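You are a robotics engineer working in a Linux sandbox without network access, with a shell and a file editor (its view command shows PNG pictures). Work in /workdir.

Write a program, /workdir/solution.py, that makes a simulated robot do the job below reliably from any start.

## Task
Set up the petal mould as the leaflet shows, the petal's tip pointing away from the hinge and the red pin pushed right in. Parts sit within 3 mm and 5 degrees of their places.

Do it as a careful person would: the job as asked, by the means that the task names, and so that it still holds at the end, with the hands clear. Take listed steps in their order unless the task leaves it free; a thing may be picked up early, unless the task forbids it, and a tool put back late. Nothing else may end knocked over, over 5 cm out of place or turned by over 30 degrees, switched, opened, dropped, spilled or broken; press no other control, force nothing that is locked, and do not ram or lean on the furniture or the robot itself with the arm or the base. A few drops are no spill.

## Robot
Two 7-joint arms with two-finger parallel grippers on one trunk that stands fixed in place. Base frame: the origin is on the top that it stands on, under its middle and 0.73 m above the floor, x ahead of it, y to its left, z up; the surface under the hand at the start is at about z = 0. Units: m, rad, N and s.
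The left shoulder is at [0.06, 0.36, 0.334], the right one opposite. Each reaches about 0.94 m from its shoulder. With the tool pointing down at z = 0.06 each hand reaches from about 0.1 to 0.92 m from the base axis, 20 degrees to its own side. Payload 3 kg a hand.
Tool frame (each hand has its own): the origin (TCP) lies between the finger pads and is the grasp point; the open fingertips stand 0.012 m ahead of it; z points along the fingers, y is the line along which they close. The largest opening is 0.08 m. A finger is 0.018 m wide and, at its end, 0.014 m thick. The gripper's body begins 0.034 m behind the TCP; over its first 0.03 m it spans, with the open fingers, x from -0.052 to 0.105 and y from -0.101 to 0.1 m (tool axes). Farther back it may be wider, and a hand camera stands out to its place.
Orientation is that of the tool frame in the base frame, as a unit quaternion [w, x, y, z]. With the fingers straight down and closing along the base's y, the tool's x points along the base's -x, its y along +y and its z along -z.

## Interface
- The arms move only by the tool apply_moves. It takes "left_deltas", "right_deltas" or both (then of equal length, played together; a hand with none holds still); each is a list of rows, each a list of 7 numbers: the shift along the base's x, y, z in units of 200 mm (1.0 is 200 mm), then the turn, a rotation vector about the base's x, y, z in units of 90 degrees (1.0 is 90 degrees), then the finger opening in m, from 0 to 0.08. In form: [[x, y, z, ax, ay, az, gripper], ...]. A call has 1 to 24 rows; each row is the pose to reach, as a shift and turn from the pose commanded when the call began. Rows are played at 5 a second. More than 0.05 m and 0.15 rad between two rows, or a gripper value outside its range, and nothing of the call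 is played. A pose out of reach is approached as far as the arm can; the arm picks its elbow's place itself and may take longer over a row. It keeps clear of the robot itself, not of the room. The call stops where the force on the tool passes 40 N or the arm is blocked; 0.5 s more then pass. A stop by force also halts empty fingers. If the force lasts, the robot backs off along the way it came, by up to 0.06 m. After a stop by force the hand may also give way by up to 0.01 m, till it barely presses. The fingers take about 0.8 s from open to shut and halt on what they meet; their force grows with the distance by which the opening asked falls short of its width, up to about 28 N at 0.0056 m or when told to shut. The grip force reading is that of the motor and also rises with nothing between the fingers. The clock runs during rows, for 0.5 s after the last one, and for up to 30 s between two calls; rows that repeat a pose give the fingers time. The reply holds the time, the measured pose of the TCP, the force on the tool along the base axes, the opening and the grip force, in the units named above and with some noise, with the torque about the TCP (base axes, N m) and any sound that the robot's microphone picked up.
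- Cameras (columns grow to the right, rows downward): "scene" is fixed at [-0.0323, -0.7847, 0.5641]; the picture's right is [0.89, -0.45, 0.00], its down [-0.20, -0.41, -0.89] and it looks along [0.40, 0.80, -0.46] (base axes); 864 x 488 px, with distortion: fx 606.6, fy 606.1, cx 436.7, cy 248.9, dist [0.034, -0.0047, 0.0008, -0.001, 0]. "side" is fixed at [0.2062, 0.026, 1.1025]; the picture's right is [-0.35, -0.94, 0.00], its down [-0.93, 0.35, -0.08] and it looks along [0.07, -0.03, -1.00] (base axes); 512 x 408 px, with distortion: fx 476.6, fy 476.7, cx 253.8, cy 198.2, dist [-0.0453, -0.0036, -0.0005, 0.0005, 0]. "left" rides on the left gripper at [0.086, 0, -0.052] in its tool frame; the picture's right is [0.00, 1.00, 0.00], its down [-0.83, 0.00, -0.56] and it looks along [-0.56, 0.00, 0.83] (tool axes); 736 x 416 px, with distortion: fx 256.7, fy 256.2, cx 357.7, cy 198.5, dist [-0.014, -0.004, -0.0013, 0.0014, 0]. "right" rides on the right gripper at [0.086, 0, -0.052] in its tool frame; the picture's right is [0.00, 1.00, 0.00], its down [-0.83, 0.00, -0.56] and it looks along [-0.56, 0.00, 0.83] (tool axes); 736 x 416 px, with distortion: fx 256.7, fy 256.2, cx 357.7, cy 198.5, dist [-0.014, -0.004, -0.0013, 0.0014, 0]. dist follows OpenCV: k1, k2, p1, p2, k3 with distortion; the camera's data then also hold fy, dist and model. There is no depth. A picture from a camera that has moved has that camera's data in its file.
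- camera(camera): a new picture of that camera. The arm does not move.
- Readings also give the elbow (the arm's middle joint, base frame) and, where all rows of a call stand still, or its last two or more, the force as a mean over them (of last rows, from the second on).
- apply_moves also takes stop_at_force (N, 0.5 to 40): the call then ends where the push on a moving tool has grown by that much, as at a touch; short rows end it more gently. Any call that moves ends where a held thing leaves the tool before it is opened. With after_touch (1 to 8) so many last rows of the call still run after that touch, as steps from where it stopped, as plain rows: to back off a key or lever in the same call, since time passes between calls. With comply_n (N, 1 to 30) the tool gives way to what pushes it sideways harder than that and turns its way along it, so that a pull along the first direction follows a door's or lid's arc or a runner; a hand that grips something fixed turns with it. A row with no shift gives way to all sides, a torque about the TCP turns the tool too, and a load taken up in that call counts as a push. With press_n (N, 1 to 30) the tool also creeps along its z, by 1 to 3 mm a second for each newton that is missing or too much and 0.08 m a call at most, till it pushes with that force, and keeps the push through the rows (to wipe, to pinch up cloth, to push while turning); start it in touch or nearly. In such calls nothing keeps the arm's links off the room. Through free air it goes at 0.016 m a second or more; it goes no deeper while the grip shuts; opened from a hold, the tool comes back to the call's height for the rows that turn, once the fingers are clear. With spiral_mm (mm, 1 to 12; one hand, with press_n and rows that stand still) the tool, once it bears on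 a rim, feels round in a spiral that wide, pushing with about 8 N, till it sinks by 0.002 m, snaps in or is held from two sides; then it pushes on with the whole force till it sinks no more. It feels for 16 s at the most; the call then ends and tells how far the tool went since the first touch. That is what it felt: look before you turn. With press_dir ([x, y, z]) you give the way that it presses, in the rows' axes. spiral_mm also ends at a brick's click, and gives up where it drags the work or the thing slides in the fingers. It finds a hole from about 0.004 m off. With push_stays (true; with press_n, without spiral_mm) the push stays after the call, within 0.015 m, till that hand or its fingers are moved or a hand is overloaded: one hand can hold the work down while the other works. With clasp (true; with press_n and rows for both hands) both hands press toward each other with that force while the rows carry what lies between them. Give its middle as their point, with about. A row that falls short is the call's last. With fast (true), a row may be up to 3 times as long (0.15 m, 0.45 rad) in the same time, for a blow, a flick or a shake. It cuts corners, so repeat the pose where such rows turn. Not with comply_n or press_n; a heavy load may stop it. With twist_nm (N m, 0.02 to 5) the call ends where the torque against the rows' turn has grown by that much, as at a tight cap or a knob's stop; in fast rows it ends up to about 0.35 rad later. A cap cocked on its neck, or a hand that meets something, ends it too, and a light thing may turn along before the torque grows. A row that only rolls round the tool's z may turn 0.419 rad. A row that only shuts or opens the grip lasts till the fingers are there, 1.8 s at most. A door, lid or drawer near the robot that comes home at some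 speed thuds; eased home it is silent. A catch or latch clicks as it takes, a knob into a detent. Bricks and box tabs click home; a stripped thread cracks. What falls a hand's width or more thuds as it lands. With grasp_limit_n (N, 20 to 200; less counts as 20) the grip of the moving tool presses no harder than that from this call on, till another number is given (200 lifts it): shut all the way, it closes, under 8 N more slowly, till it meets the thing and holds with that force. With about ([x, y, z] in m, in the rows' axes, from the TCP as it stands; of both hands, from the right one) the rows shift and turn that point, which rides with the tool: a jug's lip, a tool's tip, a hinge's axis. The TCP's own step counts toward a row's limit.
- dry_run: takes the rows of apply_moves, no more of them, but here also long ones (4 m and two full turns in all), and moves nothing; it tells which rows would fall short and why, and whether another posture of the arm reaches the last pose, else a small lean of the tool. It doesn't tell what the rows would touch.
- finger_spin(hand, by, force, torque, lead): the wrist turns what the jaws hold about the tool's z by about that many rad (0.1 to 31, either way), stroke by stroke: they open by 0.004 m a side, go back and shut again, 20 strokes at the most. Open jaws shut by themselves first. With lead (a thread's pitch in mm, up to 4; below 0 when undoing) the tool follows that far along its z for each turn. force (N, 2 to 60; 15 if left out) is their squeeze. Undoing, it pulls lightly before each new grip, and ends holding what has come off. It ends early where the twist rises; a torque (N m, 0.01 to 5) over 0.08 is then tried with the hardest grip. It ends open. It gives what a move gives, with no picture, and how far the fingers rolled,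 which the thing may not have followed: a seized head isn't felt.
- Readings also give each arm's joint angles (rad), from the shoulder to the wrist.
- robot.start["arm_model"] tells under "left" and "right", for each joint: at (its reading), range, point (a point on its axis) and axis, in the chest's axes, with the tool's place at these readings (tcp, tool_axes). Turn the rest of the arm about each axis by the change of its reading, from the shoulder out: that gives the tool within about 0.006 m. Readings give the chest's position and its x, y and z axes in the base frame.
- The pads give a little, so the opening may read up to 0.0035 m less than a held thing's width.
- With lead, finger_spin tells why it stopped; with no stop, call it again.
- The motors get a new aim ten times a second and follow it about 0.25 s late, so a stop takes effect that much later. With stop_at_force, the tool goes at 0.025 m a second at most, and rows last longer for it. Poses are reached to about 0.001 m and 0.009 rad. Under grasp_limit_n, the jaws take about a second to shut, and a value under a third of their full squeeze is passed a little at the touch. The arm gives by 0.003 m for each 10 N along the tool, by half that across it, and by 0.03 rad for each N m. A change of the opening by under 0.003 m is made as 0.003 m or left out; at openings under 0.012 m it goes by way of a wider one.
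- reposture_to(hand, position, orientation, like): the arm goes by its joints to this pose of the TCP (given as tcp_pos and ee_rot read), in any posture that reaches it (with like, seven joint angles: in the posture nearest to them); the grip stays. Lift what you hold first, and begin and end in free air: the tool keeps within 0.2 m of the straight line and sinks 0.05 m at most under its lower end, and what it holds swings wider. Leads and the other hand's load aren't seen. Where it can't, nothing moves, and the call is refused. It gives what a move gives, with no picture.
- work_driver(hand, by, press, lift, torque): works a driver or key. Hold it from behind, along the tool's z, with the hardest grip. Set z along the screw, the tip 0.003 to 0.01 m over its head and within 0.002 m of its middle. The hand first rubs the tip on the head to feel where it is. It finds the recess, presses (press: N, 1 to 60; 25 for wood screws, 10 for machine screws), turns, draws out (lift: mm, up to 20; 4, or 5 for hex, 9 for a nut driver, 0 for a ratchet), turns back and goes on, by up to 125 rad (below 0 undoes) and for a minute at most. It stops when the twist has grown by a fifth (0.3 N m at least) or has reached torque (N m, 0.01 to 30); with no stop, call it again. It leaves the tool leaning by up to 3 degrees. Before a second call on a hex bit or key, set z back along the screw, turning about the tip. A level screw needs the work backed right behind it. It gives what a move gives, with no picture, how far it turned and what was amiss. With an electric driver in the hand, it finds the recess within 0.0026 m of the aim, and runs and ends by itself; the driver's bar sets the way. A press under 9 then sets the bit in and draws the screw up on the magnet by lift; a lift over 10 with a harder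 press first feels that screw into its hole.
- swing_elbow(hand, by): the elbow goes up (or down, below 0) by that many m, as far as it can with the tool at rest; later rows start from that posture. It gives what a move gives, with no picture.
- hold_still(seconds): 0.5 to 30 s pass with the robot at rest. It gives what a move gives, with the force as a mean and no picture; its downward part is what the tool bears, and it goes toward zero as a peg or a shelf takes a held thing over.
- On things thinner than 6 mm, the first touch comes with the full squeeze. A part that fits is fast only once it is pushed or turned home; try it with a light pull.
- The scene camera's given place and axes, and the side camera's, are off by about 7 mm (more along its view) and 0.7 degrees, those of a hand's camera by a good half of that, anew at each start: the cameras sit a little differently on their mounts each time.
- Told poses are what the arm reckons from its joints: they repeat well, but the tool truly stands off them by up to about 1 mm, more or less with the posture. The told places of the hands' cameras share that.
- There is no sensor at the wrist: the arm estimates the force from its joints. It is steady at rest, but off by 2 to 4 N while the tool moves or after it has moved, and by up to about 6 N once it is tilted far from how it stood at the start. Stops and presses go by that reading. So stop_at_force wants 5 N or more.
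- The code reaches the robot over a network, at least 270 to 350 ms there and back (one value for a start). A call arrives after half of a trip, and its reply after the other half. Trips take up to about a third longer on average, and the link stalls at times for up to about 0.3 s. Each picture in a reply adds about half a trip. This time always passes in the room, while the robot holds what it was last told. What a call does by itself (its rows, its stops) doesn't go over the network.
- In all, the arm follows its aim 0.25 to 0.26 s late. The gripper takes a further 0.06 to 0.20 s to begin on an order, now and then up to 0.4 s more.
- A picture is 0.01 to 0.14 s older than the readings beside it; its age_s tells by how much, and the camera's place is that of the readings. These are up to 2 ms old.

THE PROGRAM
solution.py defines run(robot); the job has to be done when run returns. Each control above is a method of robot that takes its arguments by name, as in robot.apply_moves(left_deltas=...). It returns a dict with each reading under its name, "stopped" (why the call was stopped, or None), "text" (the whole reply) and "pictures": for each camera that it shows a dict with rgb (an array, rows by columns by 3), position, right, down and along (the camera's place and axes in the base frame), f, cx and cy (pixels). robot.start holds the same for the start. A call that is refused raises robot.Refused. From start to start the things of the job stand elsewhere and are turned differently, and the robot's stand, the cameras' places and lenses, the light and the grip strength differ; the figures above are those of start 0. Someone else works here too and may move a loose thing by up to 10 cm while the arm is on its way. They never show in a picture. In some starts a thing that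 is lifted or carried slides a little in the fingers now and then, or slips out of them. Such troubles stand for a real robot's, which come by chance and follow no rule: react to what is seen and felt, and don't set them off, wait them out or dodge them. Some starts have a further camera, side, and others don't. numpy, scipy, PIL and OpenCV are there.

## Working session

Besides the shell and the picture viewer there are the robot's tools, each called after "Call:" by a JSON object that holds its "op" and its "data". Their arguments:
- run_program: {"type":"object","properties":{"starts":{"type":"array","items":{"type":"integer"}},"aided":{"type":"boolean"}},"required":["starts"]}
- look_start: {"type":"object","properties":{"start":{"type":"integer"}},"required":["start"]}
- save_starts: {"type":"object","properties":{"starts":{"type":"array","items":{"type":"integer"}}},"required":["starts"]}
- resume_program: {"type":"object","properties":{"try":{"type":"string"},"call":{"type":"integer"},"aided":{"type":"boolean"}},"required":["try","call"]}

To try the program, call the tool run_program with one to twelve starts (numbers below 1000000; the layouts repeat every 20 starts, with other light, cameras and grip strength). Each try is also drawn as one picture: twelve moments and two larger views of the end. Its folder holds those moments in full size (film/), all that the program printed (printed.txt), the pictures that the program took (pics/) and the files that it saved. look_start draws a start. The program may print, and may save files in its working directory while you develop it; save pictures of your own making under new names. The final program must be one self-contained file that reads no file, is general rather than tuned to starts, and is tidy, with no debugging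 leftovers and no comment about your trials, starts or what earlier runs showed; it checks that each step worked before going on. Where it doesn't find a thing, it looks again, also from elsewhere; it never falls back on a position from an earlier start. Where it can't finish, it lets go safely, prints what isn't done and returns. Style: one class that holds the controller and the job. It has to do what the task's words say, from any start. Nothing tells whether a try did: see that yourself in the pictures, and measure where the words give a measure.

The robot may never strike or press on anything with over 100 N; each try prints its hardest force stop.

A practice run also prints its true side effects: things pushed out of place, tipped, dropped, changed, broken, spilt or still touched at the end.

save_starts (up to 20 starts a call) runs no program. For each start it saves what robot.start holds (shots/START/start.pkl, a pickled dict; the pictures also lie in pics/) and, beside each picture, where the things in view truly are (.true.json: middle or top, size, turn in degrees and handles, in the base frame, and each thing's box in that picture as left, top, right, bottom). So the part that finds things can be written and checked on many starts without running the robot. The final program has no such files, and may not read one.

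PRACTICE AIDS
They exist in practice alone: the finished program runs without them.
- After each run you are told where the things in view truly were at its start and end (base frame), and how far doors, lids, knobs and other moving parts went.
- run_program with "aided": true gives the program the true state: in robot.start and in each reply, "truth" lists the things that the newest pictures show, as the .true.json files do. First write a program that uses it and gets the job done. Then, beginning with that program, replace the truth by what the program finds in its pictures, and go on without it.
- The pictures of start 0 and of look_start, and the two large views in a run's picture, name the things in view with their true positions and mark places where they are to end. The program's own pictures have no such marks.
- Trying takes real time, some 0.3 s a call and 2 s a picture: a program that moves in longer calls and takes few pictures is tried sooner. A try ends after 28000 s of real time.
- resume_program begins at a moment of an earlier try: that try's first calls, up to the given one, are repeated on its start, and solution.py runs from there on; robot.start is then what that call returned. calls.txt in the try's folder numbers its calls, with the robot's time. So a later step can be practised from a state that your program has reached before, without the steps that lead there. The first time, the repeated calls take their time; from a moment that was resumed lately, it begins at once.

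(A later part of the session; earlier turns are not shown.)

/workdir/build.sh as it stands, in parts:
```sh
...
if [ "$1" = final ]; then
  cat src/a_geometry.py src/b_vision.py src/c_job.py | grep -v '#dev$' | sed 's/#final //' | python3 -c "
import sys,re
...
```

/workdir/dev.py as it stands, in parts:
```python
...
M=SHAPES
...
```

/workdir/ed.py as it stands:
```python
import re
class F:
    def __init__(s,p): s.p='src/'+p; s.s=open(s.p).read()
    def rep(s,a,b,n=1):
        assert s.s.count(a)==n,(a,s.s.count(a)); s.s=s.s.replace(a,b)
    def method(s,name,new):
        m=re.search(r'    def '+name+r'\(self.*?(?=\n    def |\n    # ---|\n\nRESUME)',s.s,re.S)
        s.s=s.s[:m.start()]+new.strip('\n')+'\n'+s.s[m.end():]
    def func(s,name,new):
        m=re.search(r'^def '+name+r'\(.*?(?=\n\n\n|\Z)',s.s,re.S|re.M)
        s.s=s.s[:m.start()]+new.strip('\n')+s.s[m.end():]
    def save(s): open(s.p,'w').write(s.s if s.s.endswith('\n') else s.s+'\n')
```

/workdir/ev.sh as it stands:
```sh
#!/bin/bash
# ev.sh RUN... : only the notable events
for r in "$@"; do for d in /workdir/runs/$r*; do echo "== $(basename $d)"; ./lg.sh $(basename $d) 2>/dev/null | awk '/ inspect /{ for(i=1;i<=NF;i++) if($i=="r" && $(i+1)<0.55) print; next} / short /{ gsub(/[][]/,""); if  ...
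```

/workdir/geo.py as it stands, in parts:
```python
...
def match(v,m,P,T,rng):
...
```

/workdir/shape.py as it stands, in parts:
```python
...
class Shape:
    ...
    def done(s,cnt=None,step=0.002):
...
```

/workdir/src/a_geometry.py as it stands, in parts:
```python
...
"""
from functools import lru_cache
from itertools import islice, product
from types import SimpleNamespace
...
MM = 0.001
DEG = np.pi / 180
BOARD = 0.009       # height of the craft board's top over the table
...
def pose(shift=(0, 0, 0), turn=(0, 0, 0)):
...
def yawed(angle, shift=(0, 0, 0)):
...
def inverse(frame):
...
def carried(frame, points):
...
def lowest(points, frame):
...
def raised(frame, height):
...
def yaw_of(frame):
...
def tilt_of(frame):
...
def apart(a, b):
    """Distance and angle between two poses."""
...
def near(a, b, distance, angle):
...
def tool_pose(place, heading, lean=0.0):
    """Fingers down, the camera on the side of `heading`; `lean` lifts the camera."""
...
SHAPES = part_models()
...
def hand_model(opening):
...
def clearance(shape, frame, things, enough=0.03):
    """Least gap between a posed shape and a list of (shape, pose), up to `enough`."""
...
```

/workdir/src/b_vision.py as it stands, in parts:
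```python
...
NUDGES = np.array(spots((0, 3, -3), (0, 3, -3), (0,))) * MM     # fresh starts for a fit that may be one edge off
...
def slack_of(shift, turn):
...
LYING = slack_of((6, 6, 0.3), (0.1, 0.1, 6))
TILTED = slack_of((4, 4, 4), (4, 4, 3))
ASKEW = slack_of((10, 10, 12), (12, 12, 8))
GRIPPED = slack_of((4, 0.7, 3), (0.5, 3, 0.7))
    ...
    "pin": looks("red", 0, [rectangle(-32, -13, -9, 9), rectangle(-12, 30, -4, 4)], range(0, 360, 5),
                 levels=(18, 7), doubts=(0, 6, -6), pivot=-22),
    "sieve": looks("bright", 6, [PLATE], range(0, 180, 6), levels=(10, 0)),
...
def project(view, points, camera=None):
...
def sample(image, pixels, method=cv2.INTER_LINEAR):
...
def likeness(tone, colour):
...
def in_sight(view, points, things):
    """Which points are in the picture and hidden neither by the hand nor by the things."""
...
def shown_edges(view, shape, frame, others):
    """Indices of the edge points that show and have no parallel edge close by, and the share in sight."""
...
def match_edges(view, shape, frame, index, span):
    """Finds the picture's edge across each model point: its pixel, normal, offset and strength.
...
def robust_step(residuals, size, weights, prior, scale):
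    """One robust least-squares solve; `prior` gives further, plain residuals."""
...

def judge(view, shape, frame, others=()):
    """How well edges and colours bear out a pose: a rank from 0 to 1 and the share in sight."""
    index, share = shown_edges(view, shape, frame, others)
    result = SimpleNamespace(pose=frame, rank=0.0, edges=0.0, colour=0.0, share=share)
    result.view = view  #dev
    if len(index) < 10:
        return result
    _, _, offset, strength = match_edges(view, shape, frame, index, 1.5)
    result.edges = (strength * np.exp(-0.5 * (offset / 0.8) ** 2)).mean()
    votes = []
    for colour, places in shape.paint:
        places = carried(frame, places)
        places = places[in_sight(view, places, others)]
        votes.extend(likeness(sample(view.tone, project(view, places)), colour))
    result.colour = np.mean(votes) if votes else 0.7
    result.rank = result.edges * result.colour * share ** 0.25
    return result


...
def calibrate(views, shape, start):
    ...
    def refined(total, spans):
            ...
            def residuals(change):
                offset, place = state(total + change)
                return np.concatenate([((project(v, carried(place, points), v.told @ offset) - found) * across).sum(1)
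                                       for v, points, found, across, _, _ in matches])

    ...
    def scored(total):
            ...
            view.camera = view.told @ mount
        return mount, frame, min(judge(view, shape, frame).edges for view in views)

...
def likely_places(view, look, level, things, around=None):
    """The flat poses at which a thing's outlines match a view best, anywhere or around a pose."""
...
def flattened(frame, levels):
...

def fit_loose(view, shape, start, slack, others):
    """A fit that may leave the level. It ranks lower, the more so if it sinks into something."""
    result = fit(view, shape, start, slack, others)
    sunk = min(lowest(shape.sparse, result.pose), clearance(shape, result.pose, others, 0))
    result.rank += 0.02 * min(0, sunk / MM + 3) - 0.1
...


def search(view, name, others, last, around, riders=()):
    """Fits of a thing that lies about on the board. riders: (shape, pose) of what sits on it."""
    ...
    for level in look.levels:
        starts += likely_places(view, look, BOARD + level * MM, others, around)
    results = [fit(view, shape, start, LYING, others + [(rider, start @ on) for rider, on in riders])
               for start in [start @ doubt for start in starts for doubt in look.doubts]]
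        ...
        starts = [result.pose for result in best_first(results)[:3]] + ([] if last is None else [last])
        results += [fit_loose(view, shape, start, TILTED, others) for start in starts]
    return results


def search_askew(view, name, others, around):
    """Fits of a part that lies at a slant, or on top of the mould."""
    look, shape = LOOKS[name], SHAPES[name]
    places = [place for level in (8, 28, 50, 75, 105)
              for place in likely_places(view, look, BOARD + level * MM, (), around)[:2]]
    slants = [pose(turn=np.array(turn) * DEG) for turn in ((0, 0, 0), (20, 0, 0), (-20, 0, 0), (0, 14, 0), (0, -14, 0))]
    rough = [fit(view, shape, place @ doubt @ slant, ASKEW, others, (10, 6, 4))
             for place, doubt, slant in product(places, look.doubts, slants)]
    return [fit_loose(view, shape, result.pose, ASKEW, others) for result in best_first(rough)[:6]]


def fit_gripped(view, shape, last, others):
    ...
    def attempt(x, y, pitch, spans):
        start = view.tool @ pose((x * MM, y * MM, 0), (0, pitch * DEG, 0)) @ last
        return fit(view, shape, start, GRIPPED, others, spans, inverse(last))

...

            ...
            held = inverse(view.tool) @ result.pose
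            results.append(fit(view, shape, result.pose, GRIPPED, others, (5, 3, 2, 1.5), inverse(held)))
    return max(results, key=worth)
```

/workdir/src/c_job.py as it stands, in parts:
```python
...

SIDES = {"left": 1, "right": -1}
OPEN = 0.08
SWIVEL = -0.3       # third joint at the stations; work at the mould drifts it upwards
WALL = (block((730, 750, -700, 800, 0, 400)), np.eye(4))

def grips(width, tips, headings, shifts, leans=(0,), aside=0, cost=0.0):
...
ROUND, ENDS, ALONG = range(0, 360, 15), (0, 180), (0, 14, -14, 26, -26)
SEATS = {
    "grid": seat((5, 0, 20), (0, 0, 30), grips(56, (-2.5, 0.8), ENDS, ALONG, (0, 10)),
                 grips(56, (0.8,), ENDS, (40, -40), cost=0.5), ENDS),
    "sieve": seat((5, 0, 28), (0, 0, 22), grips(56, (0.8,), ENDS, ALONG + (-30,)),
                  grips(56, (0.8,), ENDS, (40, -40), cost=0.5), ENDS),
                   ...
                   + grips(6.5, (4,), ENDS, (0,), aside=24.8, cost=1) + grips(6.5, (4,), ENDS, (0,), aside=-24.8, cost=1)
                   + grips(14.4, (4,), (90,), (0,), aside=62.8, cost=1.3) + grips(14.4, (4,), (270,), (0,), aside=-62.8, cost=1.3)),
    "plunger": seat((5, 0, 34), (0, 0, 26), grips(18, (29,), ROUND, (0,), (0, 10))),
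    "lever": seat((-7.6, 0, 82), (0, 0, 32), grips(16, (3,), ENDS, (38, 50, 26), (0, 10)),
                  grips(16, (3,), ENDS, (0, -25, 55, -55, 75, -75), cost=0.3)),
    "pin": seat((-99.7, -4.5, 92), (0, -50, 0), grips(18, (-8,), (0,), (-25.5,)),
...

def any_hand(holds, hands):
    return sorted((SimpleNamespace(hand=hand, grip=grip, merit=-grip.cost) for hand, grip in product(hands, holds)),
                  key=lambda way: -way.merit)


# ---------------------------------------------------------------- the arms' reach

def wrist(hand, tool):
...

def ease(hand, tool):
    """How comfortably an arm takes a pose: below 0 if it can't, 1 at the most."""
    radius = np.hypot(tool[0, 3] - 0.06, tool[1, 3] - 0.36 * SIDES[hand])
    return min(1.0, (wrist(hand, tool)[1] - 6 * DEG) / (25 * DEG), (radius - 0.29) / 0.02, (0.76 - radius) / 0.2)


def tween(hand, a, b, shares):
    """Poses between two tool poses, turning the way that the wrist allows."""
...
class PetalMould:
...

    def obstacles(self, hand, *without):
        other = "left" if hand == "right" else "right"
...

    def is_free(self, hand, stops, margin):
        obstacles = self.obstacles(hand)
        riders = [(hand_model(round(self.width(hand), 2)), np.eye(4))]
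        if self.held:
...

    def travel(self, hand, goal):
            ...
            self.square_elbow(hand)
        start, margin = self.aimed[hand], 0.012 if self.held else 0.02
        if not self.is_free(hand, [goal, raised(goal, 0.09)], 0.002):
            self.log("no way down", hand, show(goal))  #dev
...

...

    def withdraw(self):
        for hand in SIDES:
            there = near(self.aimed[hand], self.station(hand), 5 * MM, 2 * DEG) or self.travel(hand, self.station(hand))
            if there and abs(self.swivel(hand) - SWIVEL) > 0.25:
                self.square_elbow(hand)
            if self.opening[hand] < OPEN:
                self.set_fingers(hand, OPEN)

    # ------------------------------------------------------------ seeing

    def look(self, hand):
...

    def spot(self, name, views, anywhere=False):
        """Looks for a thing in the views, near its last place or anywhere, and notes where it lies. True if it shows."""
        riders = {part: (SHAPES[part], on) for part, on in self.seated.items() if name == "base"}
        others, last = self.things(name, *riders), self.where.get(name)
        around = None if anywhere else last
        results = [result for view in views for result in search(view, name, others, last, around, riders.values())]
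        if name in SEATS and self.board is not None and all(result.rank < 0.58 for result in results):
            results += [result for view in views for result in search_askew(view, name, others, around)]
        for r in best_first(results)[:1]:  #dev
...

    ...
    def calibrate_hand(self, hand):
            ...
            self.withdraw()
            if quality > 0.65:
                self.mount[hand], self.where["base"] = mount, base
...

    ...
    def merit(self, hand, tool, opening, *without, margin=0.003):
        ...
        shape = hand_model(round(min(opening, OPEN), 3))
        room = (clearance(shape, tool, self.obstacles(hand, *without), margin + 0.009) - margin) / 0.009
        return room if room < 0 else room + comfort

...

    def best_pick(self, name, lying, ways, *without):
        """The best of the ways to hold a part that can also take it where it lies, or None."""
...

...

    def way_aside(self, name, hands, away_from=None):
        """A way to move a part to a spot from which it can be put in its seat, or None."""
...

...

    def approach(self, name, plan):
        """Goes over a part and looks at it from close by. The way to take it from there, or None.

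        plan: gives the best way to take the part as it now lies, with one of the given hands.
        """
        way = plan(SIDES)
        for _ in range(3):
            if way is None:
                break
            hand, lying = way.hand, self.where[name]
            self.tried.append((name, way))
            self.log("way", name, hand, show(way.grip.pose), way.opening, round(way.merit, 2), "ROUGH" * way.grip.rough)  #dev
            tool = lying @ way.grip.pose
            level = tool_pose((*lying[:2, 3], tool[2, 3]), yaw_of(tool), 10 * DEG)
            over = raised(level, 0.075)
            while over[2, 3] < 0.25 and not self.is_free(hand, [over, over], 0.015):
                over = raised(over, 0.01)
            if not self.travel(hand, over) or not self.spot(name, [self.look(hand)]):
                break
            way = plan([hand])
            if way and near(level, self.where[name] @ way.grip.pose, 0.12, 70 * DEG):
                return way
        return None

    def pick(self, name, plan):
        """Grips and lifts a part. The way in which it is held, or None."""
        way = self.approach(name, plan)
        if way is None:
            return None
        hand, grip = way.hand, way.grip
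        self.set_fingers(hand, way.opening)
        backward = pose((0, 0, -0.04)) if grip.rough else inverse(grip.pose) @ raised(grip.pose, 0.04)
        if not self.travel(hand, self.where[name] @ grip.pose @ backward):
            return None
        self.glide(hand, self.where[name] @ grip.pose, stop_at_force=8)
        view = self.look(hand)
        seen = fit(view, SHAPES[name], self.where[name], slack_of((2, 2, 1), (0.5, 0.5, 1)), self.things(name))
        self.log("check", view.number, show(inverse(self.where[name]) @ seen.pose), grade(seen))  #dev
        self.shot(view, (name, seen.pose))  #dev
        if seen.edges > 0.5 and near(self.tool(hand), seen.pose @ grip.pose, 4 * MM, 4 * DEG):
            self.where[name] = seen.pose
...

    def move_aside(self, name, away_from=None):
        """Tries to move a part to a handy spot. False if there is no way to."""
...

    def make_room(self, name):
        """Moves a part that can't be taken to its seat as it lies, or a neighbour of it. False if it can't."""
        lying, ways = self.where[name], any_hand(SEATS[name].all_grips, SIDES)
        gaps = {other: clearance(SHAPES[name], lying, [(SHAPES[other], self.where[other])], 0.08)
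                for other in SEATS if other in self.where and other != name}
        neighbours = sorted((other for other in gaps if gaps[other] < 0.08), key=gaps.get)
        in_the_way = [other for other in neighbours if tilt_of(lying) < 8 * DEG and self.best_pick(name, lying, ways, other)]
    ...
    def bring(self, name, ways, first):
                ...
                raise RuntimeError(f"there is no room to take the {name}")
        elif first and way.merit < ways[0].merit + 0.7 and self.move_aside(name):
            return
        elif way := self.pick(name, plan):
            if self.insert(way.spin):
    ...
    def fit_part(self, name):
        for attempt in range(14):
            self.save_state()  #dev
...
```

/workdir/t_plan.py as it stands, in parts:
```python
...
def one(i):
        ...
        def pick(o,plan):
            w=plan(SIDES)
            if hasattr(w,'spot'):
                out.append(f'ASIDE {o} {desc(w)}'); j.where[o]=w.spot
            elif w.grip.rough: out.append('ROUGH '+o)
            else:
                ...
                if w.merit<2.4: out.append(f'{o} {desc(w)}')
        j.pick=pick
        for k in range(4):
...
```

```bash
cd /workdir && cp -r src src_bak1 && python3 - <<'EOF'
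from ed import F
import re
f=F('b_vision.py')
f.func('fit','''
def misses(view, frame, points, found, across, camera=None):
    return ((project(view, carried(frame, points), camera) - found) * across).sum(1)


def fit(views, shape, start, slack, others=(), spans=(8, 5, 3, 2, 1.5), pivot=np.eye(4)):
    """Fits a shape to one or more views. `slack` is the start's uncertainty along and about the pivot's axes."""
    total = np.zeros(6)

    def placed(change):
        return start @ pivot @ pose(change[:3], change[3:]) @ inverse(pivot)

    for span in spans:
        frame, matches, weights = placed(total), [], []
        for view in views:
            index, _ = shown_edges(view, shape, frame, others)
            if len(index) >= 10:
                found, across, _, strength = match_edges(view, shape, frame, index, span)
                matches.append((view, shape.points[index], found, across))
                weights.append(strength)
        if not matches:
            break

        def residuals(change):
            moved = placed(total + change)
            return np.concatenate([misses(view, moved, *match) for view, *match in matches])

        total = total + robust_step(residuals, 6, np.concatenate(weights), lambda change: (total + change) / slack,
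                                    max(0.5, span / 3))
    rank, edges, colour, share = np.mean([judge(view, shape, placed(total), others) for view in views], axis=0)
    result = SimpleNamespace(pose=placed(total), rank=rank, edges=edges, colour=colour, share=share)  #dev
    result.view = views[-1]  #dev
    return result  #dev
    #final return SimpleNamespace(pose=placed(total), rank=rank, edges=edges, colour=colour, share=share)
''')
f.func('judge','''
def judge(view, shape, frame, others=()):
    """How well a view bears out a pose, each from 0 to 1: in all, by edges, by colours, and the share in sight."""
    index, share = shown_edges(view, shape, frame, others)
    if len(index) < 10:
        return 0.0, 0.0, 0.0, share
    _, _, offset, strength = match_edges(view, shape, frame, index, 1.5)
    edges = (strength * np.exp(-0.5 * (offset / 0.8) ** 2)).mean()
    votes = []
    for colour, places in shape.paint:
        places = carried(frame, places)
        places = places[in_sight(view, places, others)]
        votes.extend(likeness(sample(view.tone, project(view, places)), colour))
    colour = np.mean(votes) if votes else 0.7
    return edges * colour * share ** 0.25, edges, colour, share
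''')
f.rep('''                return np.concatenate([((project(v, carried(place, points), v.told @ offset) - found) * across).sum(1)
                                       for v, points, found, across, _, _ in matches])''',
'''                return np.concatenate([misses(view, place, *match[:3], view.told @ offset) for view, *match in matches])''')
f.rep("min(judge(view, shape, frame).edges for view in views)","min(judge(view, shape, frame)[1] for view in views)")
f.rep("def fit_loose(view, shape","def fit_loose(views, shape")
f.rep("    result = fit(view, shape, start, slack, others)\n","    result = fit(views, shape, start, slack, others)\n")
f.rep("def search(view, name,","def search(views, name,")
f.rep("starts += likely_places(view, look, BOARD + level * MM, others, around)","starts += likely_places(views[-1], look, BOARD + level * MM, others, around)")
f.rep("[fit(view, shape, start, LYING,","[fit(views, shape, start, LYING,")
f.rep("[fit_loose(view, shape, start, TILTED","[fit_loose(views, shape, start, TILTED")
f.rep("def search_askew(view,","def search_askew(views,")
f.rep("for level in (8, 28, 50, 75, 105)\n              for place in likely_places(view, look","for level in (8, 28, 50, 75, 105)\n              for place in likely_places(views[-1], look")
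f.rep("[fit(view, shape, place @ doubt @ slant","[fit(views, shape, place @ doubt @ slant")
f.rep("[fit_loose(view, shape, result.pose, ASKEW","[fit_loose(views, shape, result.pose, ASKEW")
f.rep("return fit(view, shape, start, GRIPPED","return fit([view], shape, start, GRIPPED")
f.rep("results.append(fit(view, shape,","results.append(fit([view], shape,")
f.rep("levels=(18, 7), doubts","levels=(18, 8, -1), doubts")
f.save()

f=F('c_job.py')
f.s=re.sub(r'\bfit\(view,','fit([view],',f.s)
f.rep('''SIDES = {"left": 1, "right": -1}
''','''SIDES = {"left": 1, "right": -1}
OTHER = {"left": "right", "right": "left"}
''')
f.func('seat','''
def seat(place, way_out, holds, spare_holds=(), presses=(), spins=(0,), yaw=0.0):
    """A part's place on the base, the move that frees it of its guides, and how it can be held.

    spare_holds: grips that only serve to move it aside. presses: the fingertips on its top, to drag it by.
    spins: turns about the vertical that leave it as it is.
    """
    return SimpleNamespace(pose=yawed(yaw, np.array(place) * MM), way_out=np.array(way_out) * MM, grips=holds,
                           all_grips=[*holds, *spare_holds], presses=presses,
                           spins=[yawed(spin * DEG) for spin in spins])


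def presses_on(top, across=(0,)):
    return grips(30, (top,), (90, 270), across, (0, 20, -20))
''')
f.rep('''grips(56, (0.8,), ENDS, (40, -40), cost=0.5), ENDS),
    "sieve"''','''grips(56, (0.8,), ENDS, (40, -40), cost=0.5), presses_on(8), ENDS),
    "sieve"''')
f.rep('''grips(56, (0.8,), ENDS, (40, -40), cost=0.5), ENDS),
    "deckle"''','''grips(56, (0.8,), ENDS, (40, -40), cost=0.5), presses_on(6), ENDS),
    "deckle"''')
f.rep('''                   + grips(14.4, (4,), (90,), (0,), aside=62.8, cost=1.3) + grips(14.4, (4,), (270,), (0,), aside=-62.8, cost=1.3)),''',
'''                   + grips(14.4, (4,), (90,), (0,), aside=62.8, cost=1.3)
                   + grips(14.4, (4,), (270,), (0,), aside=-62.8, cost=1.3), presses_on(20, (24, -24))),''')
f.rep("(0, -25, 55, -55, 75, -75), cost=0.3)),","(0, -25, 55, -55, 75, -75), cost=0.3), presses_on(20)),")
f.func('any_hand','''
def any_hand(holds, hands):
    """The ways to take a part by one of the grips with one of the hands."""
    ways = [SimpleNamespace(hand=hand, grip=grip, merit=-grip.cost, spot=None, drag=None)
            for hand, grip in product(hands, holds)]
    return sorted(ways, key=lambda way: -way.merit)
''')
f.func('ease','''
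def ease(hand, tool):
    """How comfortably an arm takes a pose: below 0 if it can't, 1 at the most."""
    x, y, _ = carried(tool, np.array([0, 0, -0.207]))
    radius = np.hypot(x - 0.06, y - 0.36 * SIDES[hand])
    return min(1.0, (wrist(hand, tool)[1] - 6 * DEG) / (25 * DEG), (radius - 0.29) / 0.02, (0.76 - radius) / 0.2)
''')
f.method('obstacles','''
    def obstacles(self, *without):
        """The things, their stands and the wall; a part that is left out takes the stand under it along."""
        stands = [stand for name, stand in self.stands.items()
                  if not (name in without and name in self.where and near(stand[1], self.where[name], 0.01, np.inf))]
        return self.things(*without) + stands + [WALL]

    def headroom(self, points, frame):
        """Least height of posed points over the board, or over the table beside it."""
        points, (low, high) = carried(frame, points), self.board
        on_board = ((points[:, :2] > low - 8 * MM) & (points[:, :2] < high + 8 * MM)).all(1)
        return (points[:, 2] - BOARD * on_board).min()
''')
f.rep("        obstacles = self.obstacles(hand)\n","        obstacles = self.obstacles() + [(hand_model(OPEN), self.tool(OTHER[hand]))]\n")
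f.rep("self.obstacles(hand, *without), margin","self.obstacles(*without), margin")
f.rep('''        start, margin = self.aimed[hand], 0.012 if self.held else 0.02
''','''        other = OTHER[hand]
        if clearance(hand_model(OPEN), raised(goal, 0.09), [(hand_model(OPEN), self.tool(other))]) < 0.025:
            self.glide(other, pose((0, 0.22 * SIDES[other], 0)) @ self.station(other))
        start, margin = self.aimed[hand], 0.012 if self.held else 0.02
''')
f.method('withdraw','''
    def withdraw(self):
        """Takes both hands to their stations, the one nearer to the other's side first."""
        for hand in sorted(SIDES, key=lambda hand: (self.aimed[hand][1, 3] - self.middle) * SIDES[hand]):
            there = near(self.aimed[hand], self.station(hand), 5 * MM, 2 * DEG) or self.travel(hand, self.station(hand))
            if there and abs(self.swivel(hand) - SWIVEL) > 0.25:
                self.square_elbow(hand)
            if self.opening[hand] < OPEN:
                self.set_fingers(hand, OPEN)
''')
f.rep('''    def spot(self, name, views, anywhere=False):
        """Looks for a thing in the views, near its last place or anywhere, and notes where it lies. True if it shows."""
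''','''    def spot(self, name, views, anywhere=False, together=False):
        """Looks for a thing, near its last place or anywhere, and notes where it lies. True if it shows.

        together: all the views show it, which tells how high it lies.
        """
        groups = [views] if together else [[view] for view in views]
''')
f.rep("[result for view in views for result in search(view, name,","[result for group in groups for result in search(group, name,")
f.rep("[result for view in views for result in search_askew(view, name,","[result for group in groups for result in search_askew(group, name,")
f.rep("            if quality > 0.65:","            if quality > 0.68:")
f.rep('''        result = fit([view], SHAPES["base"], flattened(self.where["base"], (0,)),
                     slack_of((slack, slack, 0.3), (0.03, 0.03, slack / 3)), others)
''','''        start, loose = flattened(self.where["base"], (0,)), slack_of((slack, slack, 0.3), (0.03, 0.03, slack / 3))
        result = fit([view], SHAPES["base"], start, loose, others)
        if result.edges < 0.76 and slack > 0.5:
            rivals = [fit([view], SHAPES["base"], pose(nudge) @ start, loose, others, (4, 3, 2, 1.5)) for nudge in NUDGES]
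            result = max([result] + rivals, key=lambda rival: rival.edges + 0.04 * (rival is result))
''')
f.method('best_pick','''
    def grip_pose(self, lying, grip, opening):
        """Where the tool grips a part, with its fingertips kept clear of the board."""
        tool = lying @ grip.pose
        return raised(tool, max(0.0, 0.8 * MM - self.headroom(hand_model(opening).sparse, tool)))

    def best_pick(self, name, lying, ways):
        """The best of the ways to hold a part that can also take it where it lies, or None."""
        under = self.seated if self.in_guides(name, lying) else ()
        best, top = None, -np.inf
        for way, (spare, cost) in product(ways, ((0.016, 0.0), (0.008, 0.5))):
            if way.merit + 2 - cost <= top:
                continue
            opening = round(min(way.grip.width + spare, OPEN), 3)
            tool = self.grip_pose(lying, way.grip, opening)
            if not near(tool, lying @ way.grip.pose, (1.5 if way.grip.rough else 2.5) * MM, np.inf):
                continue
            if way.grip.rough:
                merit = self.merit(way.hand, tool, opening, margin=0.5 * MM)
            else:
                merit = self.merit(way.hand, tool, opening, name, *under)
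            total = way.merit + merit - cost - self.staleness(name, way)
            if merit >= 0 and total > top:
                best, top = SimpleNamespace(**{**vars(way), "opening": opening, "merit": total}), total
        return best

    def staleness(self, name, way):
        """The cost of a way to take a part that has been tried more than once."""
        tries = sum((part, old.hand) == (name, way.hand) and near(old.grip.pose, way.grip.pose, 0.02, 15 * DEG)
                    for part, old in self.tried)
        return 0.5 * max(0, tries - 1)
''')
f.method('way_aside','''
    def gap(self, name, frame, other):
        return clearance(SHAPES[name], frame, [(SHAPES[other], self.where[other])], NEARBY)

    def way_aside(self, name, hands, away_from=None):
        """A way to carry a part to a spot from which it can be put in its seat, or None."""
        lying, ways_in = self.where[name], self.ways_in(name)
        picks = [self.best_pick(name, lying, [way]) for way in any_hand(SEATS[name].all_grips, hands)]
        picks = sorted(filter(None, picks), key=lambda way: -way.merit)
        best, top = None, -np.inf
        for frame in self.free_spots(name, lying) if picks and ways_in else ():
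            cost = 5 * apart(frame, lying)[0]
            if picks[0].merit + 2 + ways_in[0].merit + 2 - cost < top + 0.5:
                break
            if away_from:
                gap = self.gap(name, frame, away_from)
                if gap < min(NEARBY, self.gap(name, lying, away_from) + 0.025):
                    continue
                cost += 30 * (NEARBY - gap)
            later = self.best_pick(name, frame, ways_in)
            way = later and self.best_pick(name, frame, picks)
            if way and way.merit + later.merit - cost - 0.1 * apart(frame, lying)[1] > top:
                best, top = way, way.merit + later.merit - cost - 0.1 * apart(frame, lying)[1]
                best.spot = frame
        return best

    def slides(self, name):
        """The level moves that take a part further into nothing, the shortest first."""
        shape, lying, things = SHAPES[name], self.where[name], self.obstacles(name)
        gaps = [clearance(shape, lying, [thing], 3 * MM) - MM for thing in things]
        directions = [yawed(yaw_of(lying) + heading * DEG)[:3, 0] for heading in range(0, 360, 30)]
        for distance in np.arange(0.01, 0.125, 0.01):
            directions = [direction for direction in directions if all(
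                clearance(shape, pose(distance * direction) @ lying, [thing], 3 * MM) >= gap for thing, gap in zip(things, gaps))]
            yield from (distance * direction for direction in directions)

    def way_to_drag(self, name, hands):
        """A way to draw a part over the board, by its top, to where it can be gripped, or None."""
        shape, lying, (low, high) = SHAPES[name], self.where[name], self.board
        if tilt_of(lying) > 45 * DEG or lowest(shape.sparse, lying) > BOARD + 6 * MM:
            return None
        presses = [way for way in any_hand(SEATS[name].presses, hands) if tilt_of(lying @ way.grip.pose) > 155 * DEG]
        holds = self.ways_in(name) + any_hand(SEATS[name].all_grips, SIDES)
        best, top = None, -np.inf
        for move in self.slides(name) if presses else ():
            spot = flattened(pose(move) @ lying, (0,))
            if not ((spot[:2, 3] > low) & (spot[:2, 3] < high)).all() or clearance(shape, spot, self.obstacles(name)) < 0.006:
                continue
            later = self.best_pick(name, spot, holds)
            for way in presses if later else ():
                worth = later.merit - 15 * np.linalg.norm(move) + way.merit - self.staleness(name, way)
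                if worth + 2 <= top:
                    continue
                tool = raised(lying @ way.grip.pose, 0.004)
                merit = min(self.merit(way.hand, pose(share * move) @ tool, way.grip.width, name) for share in (0, 0.5, 1))
                if merit >= 0 and worth + merit > top:
                    best, top = SimpleNamespace(**{**vars(way), "opening": way.grip.width, "drag": move}), worth + merit
        return best

    def way_to_move(self, name, hands, away_from=None):
        """A way to bring a part to where it is easier to take: by one of its grips, by dragging, or however it can be."""
        lying = self.where[name]
        return (self.way_aside(name, hands, away_from) or self.way_to_drag(name, hands)
                or self.best_pick(name, lying, any_hand(rough_grips(SHAPES[name], lying), hands)))

    def hinderers(self, name):
        """The fewest loose parts without which a part could be moved, or else all that lie near it."""
        where = self.where
        gaps = {other: self.gap(name, where[name], other) for other in SEATS if other in where and other != name}
        neighbours = sorted((other for other in gaps if gaps[other] < NEARBY), key=gaps.get)
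        for group in (group for count in (1, 2) for group in combinations(neighbours, count)):
            self.where = {other: frame for other, frame in where.items() if other not in group}
            way = self.way_to_move(name, SIDES)
            self.where = where
            if way:
                return group
        return neighbours
''')
f.rep('''OPEN = 0.08
''','''OPEN = 0.08
NEARBY = 0.08       # a loose part nearer than this to another may be in its way
''')
f.method('approach','''
    def approach(self, name, plan):
        """Goes over a part and looks at it twice from close by. The way to take it from there, or None.

        plan: gives the best way to take the part as it now lies, with one of the given hands.
        """
        way = plan(SIDES)
        for _ in range(3):
            if way is None:
                break
            hand, lying = way.hand, self.where[name]
            self.tried.append((name, way))
            self.log("way", name, hand, show(way.grip.pose), way.opening, round(way.merit, 2), "ROUGH" * way.grip.rough)  #dev
            tool = lying @ way.grip.pose
            level = tool_pose((*lying[:2, 3], tool[2, 3]), yaw_of(tool), 10 * DEG)
            beside = max((level @ pose((0, shift, 0)) for shift in (0.05, -0.05)),
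                         key=lambda stop: ease(hand, stop) - stop[0, 3])
            views = [self.look(hand) for stop in (beside, level) if self.travel(hand, self.over(hand, stop))]
            if not views or not self.spot(name, views, together=True):
                break
            way = plan([hand])
            if way and near(level, self.where[name] @ way.grip.pose, 0.12, 70 * DEG):
                return way
        return None

    def over(self, hand, tool):
        """The lowest free pose that is well above a pose."""
        tool = raised(tool, 0.075)
        while tool[2, 3] < 0.25 and not self.is_free(hand, [tool, tool], 0.015):
            tool = raised(tool, 0.01)
        return tool

    def drag(self, name, way):
        """Draws a part along under the fingertips."""
        hand, tool = way.hand, self.where[name] @ way.grip.pose
        self.log("NOTE drag", name, np.round(way.drag / MM))  #dev
        self.set_fingers(hand, way.opening)
        if not self.travel(hand, raised(tool, 0.03)):
            return
        self.glide(hand, raised(tool, -0.004), stop_at_force=5)
        strokes = int(np.ceil(np.linalg.norm(way.drag) / 0.04))
        for _ in range(strokes):
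            shares = np.clip(np.linspace(-0.1, 1, 23), 0, 1) / strokes
            if not self.play(hand, [pose(share * way.drag) @ self.aimed[hand] for share in shares],
                             press_n=5, press_dir=[0, 0, -1]):
                break
            self.aimed[hand] = self.tool(hand)
        self.where[name] = pose((*(self.tool(hand) - tool)[:2, 3], 0)) @ self.where[name]
        self.glide(hand, raised(self.aimed[hand], 0.04))
''')
f.method('pick','''
    def pick(self, name, way):
        """Grips and lifts a part. True if it is in the fingers."""
        hand, grip = way.hand, way.grip
        self.set_fingers(hand, way.opening)
        backward = pose((0, 0, -0.04)) if grip.rough else inverse(grip.pose) @ raised(grip.pose, 0.04)
        tool = self.grip_pose(self.where[name], grip, way.opening)
        if not self.travel(hand, tool @ backward):
            return False
        self.glide(hand, tool, stop_at_force=8)
        view = self.look(hand)
        seen = fit([view], SHAPES[name], self.where[name], slack_of((2, 2, 1), (0.5, 0.5, 1)), self.things(name))
        self.log("check", view.number, show(inverse(self.where[name]) @ seen.pose), grade(seen))  #dev
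        self.shot(view, (name, seen.pose))  #dev
        tool = self.grip_pose(seen.pose, grip, way.opening)
        if seen.edges > 0.5 and near(self.tool(hand), tool, 4 * MM, 4 * DEG):
            self.where[name] = seen.pose
            if not near(self.tool(hand), tool, 1.3 * MM, 1.5 * DEG):
                self.glide(hand, tool, stop_at_force=8)
            self.set_fingers(hand, 0.0)
            self.held = SimpleNamespace(name=name, hand=hand, width=self.width(hand) + 1.5 * MM,
                                        lay=seen.pose, pose=inverse(self.tool(hand)) @ seen.pose)
            gripped = abs(self.held.width - grip.width) < (0.3 * grip.width if grip.rough else 3.5 * MM)
            clear = self.drawn_out() if self.in_guides(name, seen.pose) else raised(self.aimed[hand], 0.02)
            if gripped and self.glide(hand, clear) and self.holds():
                del self.where[name]
                return True
            self.held = None
            self.set_fingers(hand, way.opening)
        self.glide(hand, self.aimed[hand] @ backward)
        return False
''')
f.method('move_aside','''
    def move(self, name, plan):
        """Tries to bring a part to where it is easier to take. False if the plan has no way to."""
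        if plan(SIDES) is None:
            return False
        way = self.approach(name, plan)
        if way and way.drag is not None:
            self.drag(name, way)
        elif way and self.pick(name, way):
            self.log("aside", name, way.spot is not None and show(way.spot))  #dev
            if way.spot is None or not self.put_down(way.spot):
                self.put_aside()
        return True
''')
f.method('dig_out','')
f.method('make_room','''
    def make_room(self, name):
        """Moves a part that can't be taken to its seat as it lies, or else what hinders that. False if it can't."""
        return self.move(name, partial(self.way_to_move, name)) or any(
            self.move(other, partial(self.way_to_move, other, away_from=name)) for other in self.hinderers(name))
''')
f.rep('''and self.move_aside(name):
            return
        elif way := self.pick(name, plan):''','''and self.move(name, partial(self.way_aside, name)):
            return
        elif (way := self.approach(name, plan)) and self.pick(name, way):''')
f.rep("for attempt in range(14):","for attempt in range(16):")
f.s=re.sub(r'\n\n\n    def ','\n\n    def ',f.s)
f.save()
f=F('a_geometry.py')
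f.rep("import lru_cache","import lru_cache, partial"); f.rep("import islice, product","import combinations, islice, product"); f.save()
EOF
cat > t_dig.py <<'EOF'
from dev import *
import sys
from t_plan import R
def load(f):
    j=PetalMould(R()); vars(j).update(pickle.load(open(f,'rb'))); j.tool=lambda h: j.station(h)
    j.stands={n:(STANDS[n],T) for n,(s,T) in j.stands.items()}
    return j
def desc(w,j,n):
    t=j.where[n]@w.grip.pose
    return f'{w.hand} tcp {np.round(t[:3,3]*1000)} head {np.degrees(yaw_of(t)):.0f} tilt {180-np.degrees(tilt_of(t)):.0f} w {w.grip.width*1000:.0f} o {w.opening*1000:.0f} m {w.merit:.1f}'+' ROUGH'*w.grip.rough
if __name__=='__main__':
  for a in sys.argv[1:]:
    f=a if a.endswith('pkl') else sorted(glob.glob(f'runs/{a}/state*.pkl'),key=lambda f:int(f.split('state')[1][:-4]))[-1]
    j=load(f); n=[n for n in SEATS if n not in j.seated][0]; done=[]
    def approach(o,plan):
        w=plan(SIDES); s='   '+o+' '+desc(w,j,o)
        if hasattr(w,'spin'): done.append(1); s+=' IN'
        elif w.drag is not None: s+=f' DRAG {np.round(w.drag*1000)}'; j.where[o]=flattened(pose(w.drag)@j.where[o],(0,))
        elif w.spot is not None: s+=f' TO {np.round(show(w.spot))}'; j.where[o]=w.spot
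        else: s+=' rest %.0f'%np.degrees(tilt_of(resting(M[o],w.grip.pose,w.grip.width))); j.where[o]=next(j.free_spots(o,j.where[o]))
        print(s,'%.0fs'%(time.time()-t))
    j.approach=approach
    print(f,n,np.round(show(j.where[n])))
    for k in range(6):
        t=time.time()
        try: j.bring(n,j.ways_in(n),False)
        except RuntimeError as e: print('   !!',e); break
        if done: break
EOF
python3 - <<'EOF'
s=open('t_plan.py').read()
s=s.replace("if hasattr(w,'spot'):","if getattr(w,'spot',None) is not None:").replace("elif w.grip.rough:","elif not hasattr(w,'spin'):").replace("j.pick=pick","j.approach=pick")
open('t_plan.py','w').write(s)
EOF
./build.sh && export OMP_NUM_THREADS=1 && python3 t_dig.py 017_start72/../../runs/017_start72/state77.pkl 2>/dev/null; python3 t_dig.py runs/017_start72/state77.pkl 016_start60 016_start62 016_start63 016_start67 015_start52; python3 t_plan.py
```

```text
1663 solution.py
runs/017_start72/state77.pkl sieve [335.  28.  19.  90.  24.]
   plunger left tcp [414.  88.  50.] head 99 tilt 0 w 18 o 34 m 4.0 TO [462.  85.   9. -90.   0.] 10s
   weight right tcp [408. -18.  25.] head -18 tilt 0 w 44 o 60 m 3.1 TO [ 382. -135.    9.    0.    0.] 28s
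   plunger left tcp [462.  85.  50.] head 165 tilt 0 w 18 o 34 m 4.0 TO [462. 145.   9. -90.   0.] 14s
   sieve left tcp [342.  28.  36.] head -180 tilt 24 w 30 o 30 m -0.0 DRAG [80.  0.  0.] 5s
   sieve right tcp [415.  29.  22.] head -90 tilt 0 w 56 o 72 m 3.0 IN 0s
runs/016_start60/state128.pkl sieve [ 352. -137.   26.   86.   37.]
   weight right tcp [ 393. -123.   24.] head -1 tilt 20 w 44 o 60 m 1.5 ROUGH rest 0 8s
   sieve right tcp [ 339. -137.   42.] head 175 tilt 17 w 30 o 30 m -0.4 DRAG [18.  9.  0.] 1s
   sieve right tcp [ 367. -169.   22.] head -94 tilt 0 w 56 o 72 m 3.1 TO [ 270. -173.    9.  180.    0.] 7s
   sieve right tcp [ 296. -173.   22.] head -0 tilt 0 w 56 o 72 m 3.1 IN 0s
runs/016_start62/state226.pkl grid [289.  27.  41.  88.  30.]
   grid right tcp [286.  11.  45.] head -92 tilt 20 w 52 o 68 m 0.2 ROUGH rest 14 3s
   grid right tcp [435.  90.  22.] head 180 tilt 0 w 56 o 72 m 3.5 IN 0s
runs/016_start63/state204.pkl grid [360.  80.  25.  94.  23.]
   plunger left tcp [400. 106.  60.] head -1 tilt 0 w 18 o 34 m 1.8 ROUGH rest 0 11s
   grid right tcp [354. 145.  35.] head -86 tilt 20 w 55 o 71 m 0.4 ROUGH rest 10 9s
   grid right tcp [334. 177.  22.] head 180 tilt 0 w 56 o 72 m 2.3 IN 0s
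runs/016_start67/state191.pkl grid [361. 143.   9.  88.   0.]
   grid left tcp [361. 143.  29.] head -2 tilt 0 w 30 o 30 m -0.0 DRAG [40. -1.  0.] 7s
   grid right tcp [401. 142.  22.] head -92 tilt 0 w 56 o 72 m 2.5 IN 0s
runs/015_start52/state90.pkl grid [313. 190.  14. 166.  14.]
   grid left tcp [362. 178.  24.] head -14 tilt 20 w 56 o 72 m 0.8 ROUGH rest 8 12s
   grid right tcp [332. 227.  23.] head 180 tilt 10 w 56 o 72 m 2.4 IN 0s
0 ASIDE sieve r h0 x40 z13 l0 o72 m2.6 | ASIDE deckle l h0 x0 z16 l0 o72 m4.0 13s
1 ASIDE deckle l h0 x0 z16 l0 o72 m4.0 2s
2 ASIDE plunger l h15 x0 z42 l10 o34 m3.0 5s
3 ASIDE deckle l h0 x0 z16 l0 o72 m4.0 | ASIDE lever r h180 x-38 z15 l0 o32 m4.0 3s
4  1s
5 ASIDE lever r h180 x-38 z15 l0 o32 m4.0 | pin r h0 x-26 z4 l0 o34 m2.4 2s
6 ASIDE deckle l h180 x-26 z16 l0 o72 m3.7 4s
7  1s
8 ASIDE deckle l h90 x-63 z16 l0 o30 m2.7 20s
9  1s
10 ASIDE deckle l h0 x0 z16 l0 o72 m4.0 2s
11  1s
12 ASIDE lever r h180 x-38 z15 l0 o32 m4.0 | pin r h0 x-26 z4 l0 o34 m2.4 2s
13 ASIDE deckle l h180 x0 z16 l0 o72 m4.0 2s
14  1s
15  1s
16  1s
17  1s
18 ASIDE deckle l h180 x-14 z16 l0 o72 m3.9 2s
19  1s
```

```bash
cd /workdir && ./build.sh && grep -nE "^(RESUME|DROPS)" solution.py
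```

```text
1663 solution.py
1658:RESUME = None  #dev
1659:DROPS = 0  #dev
```

Call:
{"op": "run_program", "data": {"starts": [72,45,52,39]}}

```text
start 72: the program ran to its end; ended at 509 s after 236 calls; force stops 0; side effects: none; picture: runs/019_start72/film.png
truly, at the start (base frame, m): drain grid middle [0.365, 0.32, 0.023], turned -90.0 degrees; wire sieve plate middle [0.365, -0.26, 0.022], turned -90.0 degrees; petal deckle middle [0.477, 0.332, 0.019], turned -124.0 degrees; petal plunger middle [0.411, 0.088, 0.033], turned -157.0 degrees; press lever middle [0.443, -0.2, 0.03], turned 87.0 degrees; hinge pin middle [0.452, -0.07, 0.027], turned -90.0 degrees; iron weight middle [0.406, -0.015, 0.022], turned 144.0 degrees; petal mould leaflet middle [0.625, 0.03, 0.133], turned -90.0 degrees; blue craft board middle [0.35, 0.03, 0.014], turned -90.0 degrees; mould base middle [0.275, 0.035, 0.063], turned -90.0 degrees
truly, at the end (base frame, m): drain grid middle [0.274, 0.03, 0.033], turned 90.0 degrees; wire sieve plate middle [0.275, 0.03, 0.04], turned -90.0 degrees; petal deckle middle [0.275, 0.031, 0.053], turned -90.0 degrees; petal plunger middle [0.275, 0.03, 0.067], turned -91.0 degrees; press lever middle [0.275, 0.043, 0.112], turned -90.0 degrees; hinge pin middle [0.27, 0.135, 0.102], turned -90.0 degrees; iron weight middle [0.274, -0.051, 0.123], turned 82.0 degrees; mould base middle [0.275, 0.035, 0.063], turned -90.0 degrees; blue craft board middle [0.35, 0.03, 0.014], turned -90.0 degrees; petal mould leaflet middle [0.625, 0.03, 0.133], turned -90.0 degrees

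start 45: the program ran to its end; ended at 499 s after 243 calls; force stops 0; side effects: none; picture: runs/019_start45/film.png
truly, at the start (base frame, m): drain grid middle [0.365, 0.32, 0.023], turned -90.0 degrees; wire sieve plate middle [0.365, -0.26, 0.022], turned -90.0 degrees; petal deckle middle [0.478, 0.338, 0.019], turned 46.0 degrees; petal plunger middle [0.413, 0.148, 0.033], turned -117.0 degrees; press lever middle [0.48, -0.205, 0.03], turned 76.0 degrees; hinge pin middle [0.452, -0.07, 0.027], turned -90.0 degrees; iron weight middle [0.416, -0.01, 0.022], turned -99.0 degrees; petal mould leaflet middle [0.625, 0.03, 0.133], turned -90.0 degrees; blue craft board middle [0.35, 0.03, 0.014], turned -90.0 degrees
truly, at the end (base frame, m): drain grid middle [0.275, 0.03, 0.033], turned 90.0 degrees; wire sieve plate middle [0.275, 0.03, 0.04], turned -90.0 degrees; petal deckle middle [0.276, 0.031, 0.053], turned -90.0 degrees; petal plunger middle [0.276, 0.03, 0.067], turned -91.0 degrees; press lever middle [0.275, 0.043, 0.112], turned -90.0 degrees; hinge pin middle [0.27, 0.135, 0.102], turned -90.0 degrees; iron weight middle [0.276, -0.05, 0.123], turned -162.0 degrees; mould base middle [0.275, 0.035, 0.063], turned -90.0 degrees; blue craft board middle [0.35, 0.03, 0.014], turned -90.0 degrees; petal mould leaflet middle [0.625, 0.03, 0.133], turned -90.0 degrees

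start 52: the program ran to its end; ended at 539 s after 252 calls; force stops 0; side effects: none; picture: runs/019_start52/film.png
truly, at the start (base frame, m): drain grid middle [0.365, 0.32, 0.023], turned -90.0 degrees; wire sieve plate middle [0.365, -0.26, 0.022], turned -90.0 degrees; petal deckle middle [0.477, 0.332, 0.019], turned -124.0 degrees; petal plunger middle [0.411, 0.088, 0.033], turned -157.0 degrees; press lever middle [0.443, -0.2, 0.03], turned 87.0 degrees; hinge pin middle [0.452, -0.07, 0.027], turned -90.0 degrees; iron weight middle [0.406, -0.015, 0.022], turned 144.0 degrees; petal mould leaflet middle [0.625, 0.03, 0.133], turned -90.0 degrees; blue craft board middle [0.35, 0.03, 0.014], turned -90.0 degrees; mould base middle [0.275, 0.035, 0.063], turned -90.0 degrees
truly, at the end (base frame, m): drain grid middle [0.275, 0.029, 0.033], turned 90.0 degrees; wire sieve plate middle [0.275, 0.03, 0.04], turned -90.0 degrees; petal deckle middle [0.276, 0.031, 0.053], turned -90.0 degrees; petal plunger middle [0.276, 0.03, 0.067], turned -91.0 degrees; press lever middle [0.274, 0.043, 0.112], turned -90.0 degrees; hinge pin middle [0.27, 0.135, 0.102], turned -90.0 degrees; iron weight middle [0.275, -0.05, 0.123], turned 77.0 degrees; mould base middle [0.275, 0.035, 0.063], turned -90.0 degrees; blue craft board middle [0.35, 0.03, 0.014], turned -90.0 degrees; petal mould leaflet middle [0.625, 0.03, 0.133], turned -90.0 degrees

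start 39: the program ran to its end; ended at 510 s after 231 calls; force stops 0; side effects: none; picture: runs/019_start39/film.png
truly, at the start (base frame, m): drain grid middle [0.365, 0.37, 0.023], turned -90.0 degrees; wire sieve plate middle [0.365, -0.21, 0.022], turned -90.0 degrees; petal deckle middle [0.51, 0.423, 0.019], turned -75.0 degrees; petal plunger middle [0.447, 0.114, 0.033], turned 53.0 degrees; press lever middle [0.426, -0.271, 0.03], turned 85.0 degrees; hinge pin middle [0.452, -0.02, 0.027], turned -90.0 degrees; iron weight middle [0.379, 0.009, 0.022], turned -164.0 degrees; petal mould leaflet middle [0.625, 0.08, 0.133], turned -90.0 degrees; blue craft board middle [0.35, 0.08, 0.014], turned -90.0 degrees
truly, at the end (base frame, m): drain grid middle [0.275, 0.08, 0.033], turned 90.0 degrees; wire sieve plate middle [0.275, 0.08, 0.04], turned -90.0 degrees; petal deckle middle [0.276, 0.08, 0.053], turned -90.0 degrees; petal plunger middle [0.276, 0.079, 0.067], turned -91.0 degrees; press lever middle [0.274, 0.093, 0.112], turned -90.0 degrees; hinge pin middle [0.27, 0.185, 0.102], turned -90.0 degrees; iron weight middle [0.274, 0.0, 0.123], turned 157.0 degrees; mould base middle [0.275, 0.085, 0.063], turned -90.0 degrees; blue craft board middle [0.35, 0.08, 0.014], turned -90.0 degrees; petal mould leaflet middle [0.625, 0.08, 0.133], turned -90.0 degrees
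```

```bash
cd /workdir; ./ev.sh 019; DROPS=0.6 ./build.sh
```

```text
== 019_start39
63 move right 4 [365.5,-211.2,51.3,127,-127.4,0.4] w 0.0285 STOP row 4  held thing left the tool
== 019_start45
144 aside lever [437.5,-210,9,0,0,120]
== 019_start52
109 spot plunger 109 [410.6,87.5,8.9,0,0.1,-156.8] r 0.77 e 0.77 c 1.00 s 0.97 MOVED
140 aside lever [435,-192.5,9,0,0,120]
141 move right 8 [449,-230,46.2,-145.1,106.3,0.5] w 0.0 STOP row 5  held thing left the tool
147 spot lever 147 [442.1,-199.2,9,0,0,91.9] r 0.86 e 0.91 c 0.95 s 0.99 MOVED
157 aside lever [435,-192.5,9,0,0,120]
== 019_start72
141 aside lever [437.5,-212.5,9,0,0,120]
1663 solution.py
```

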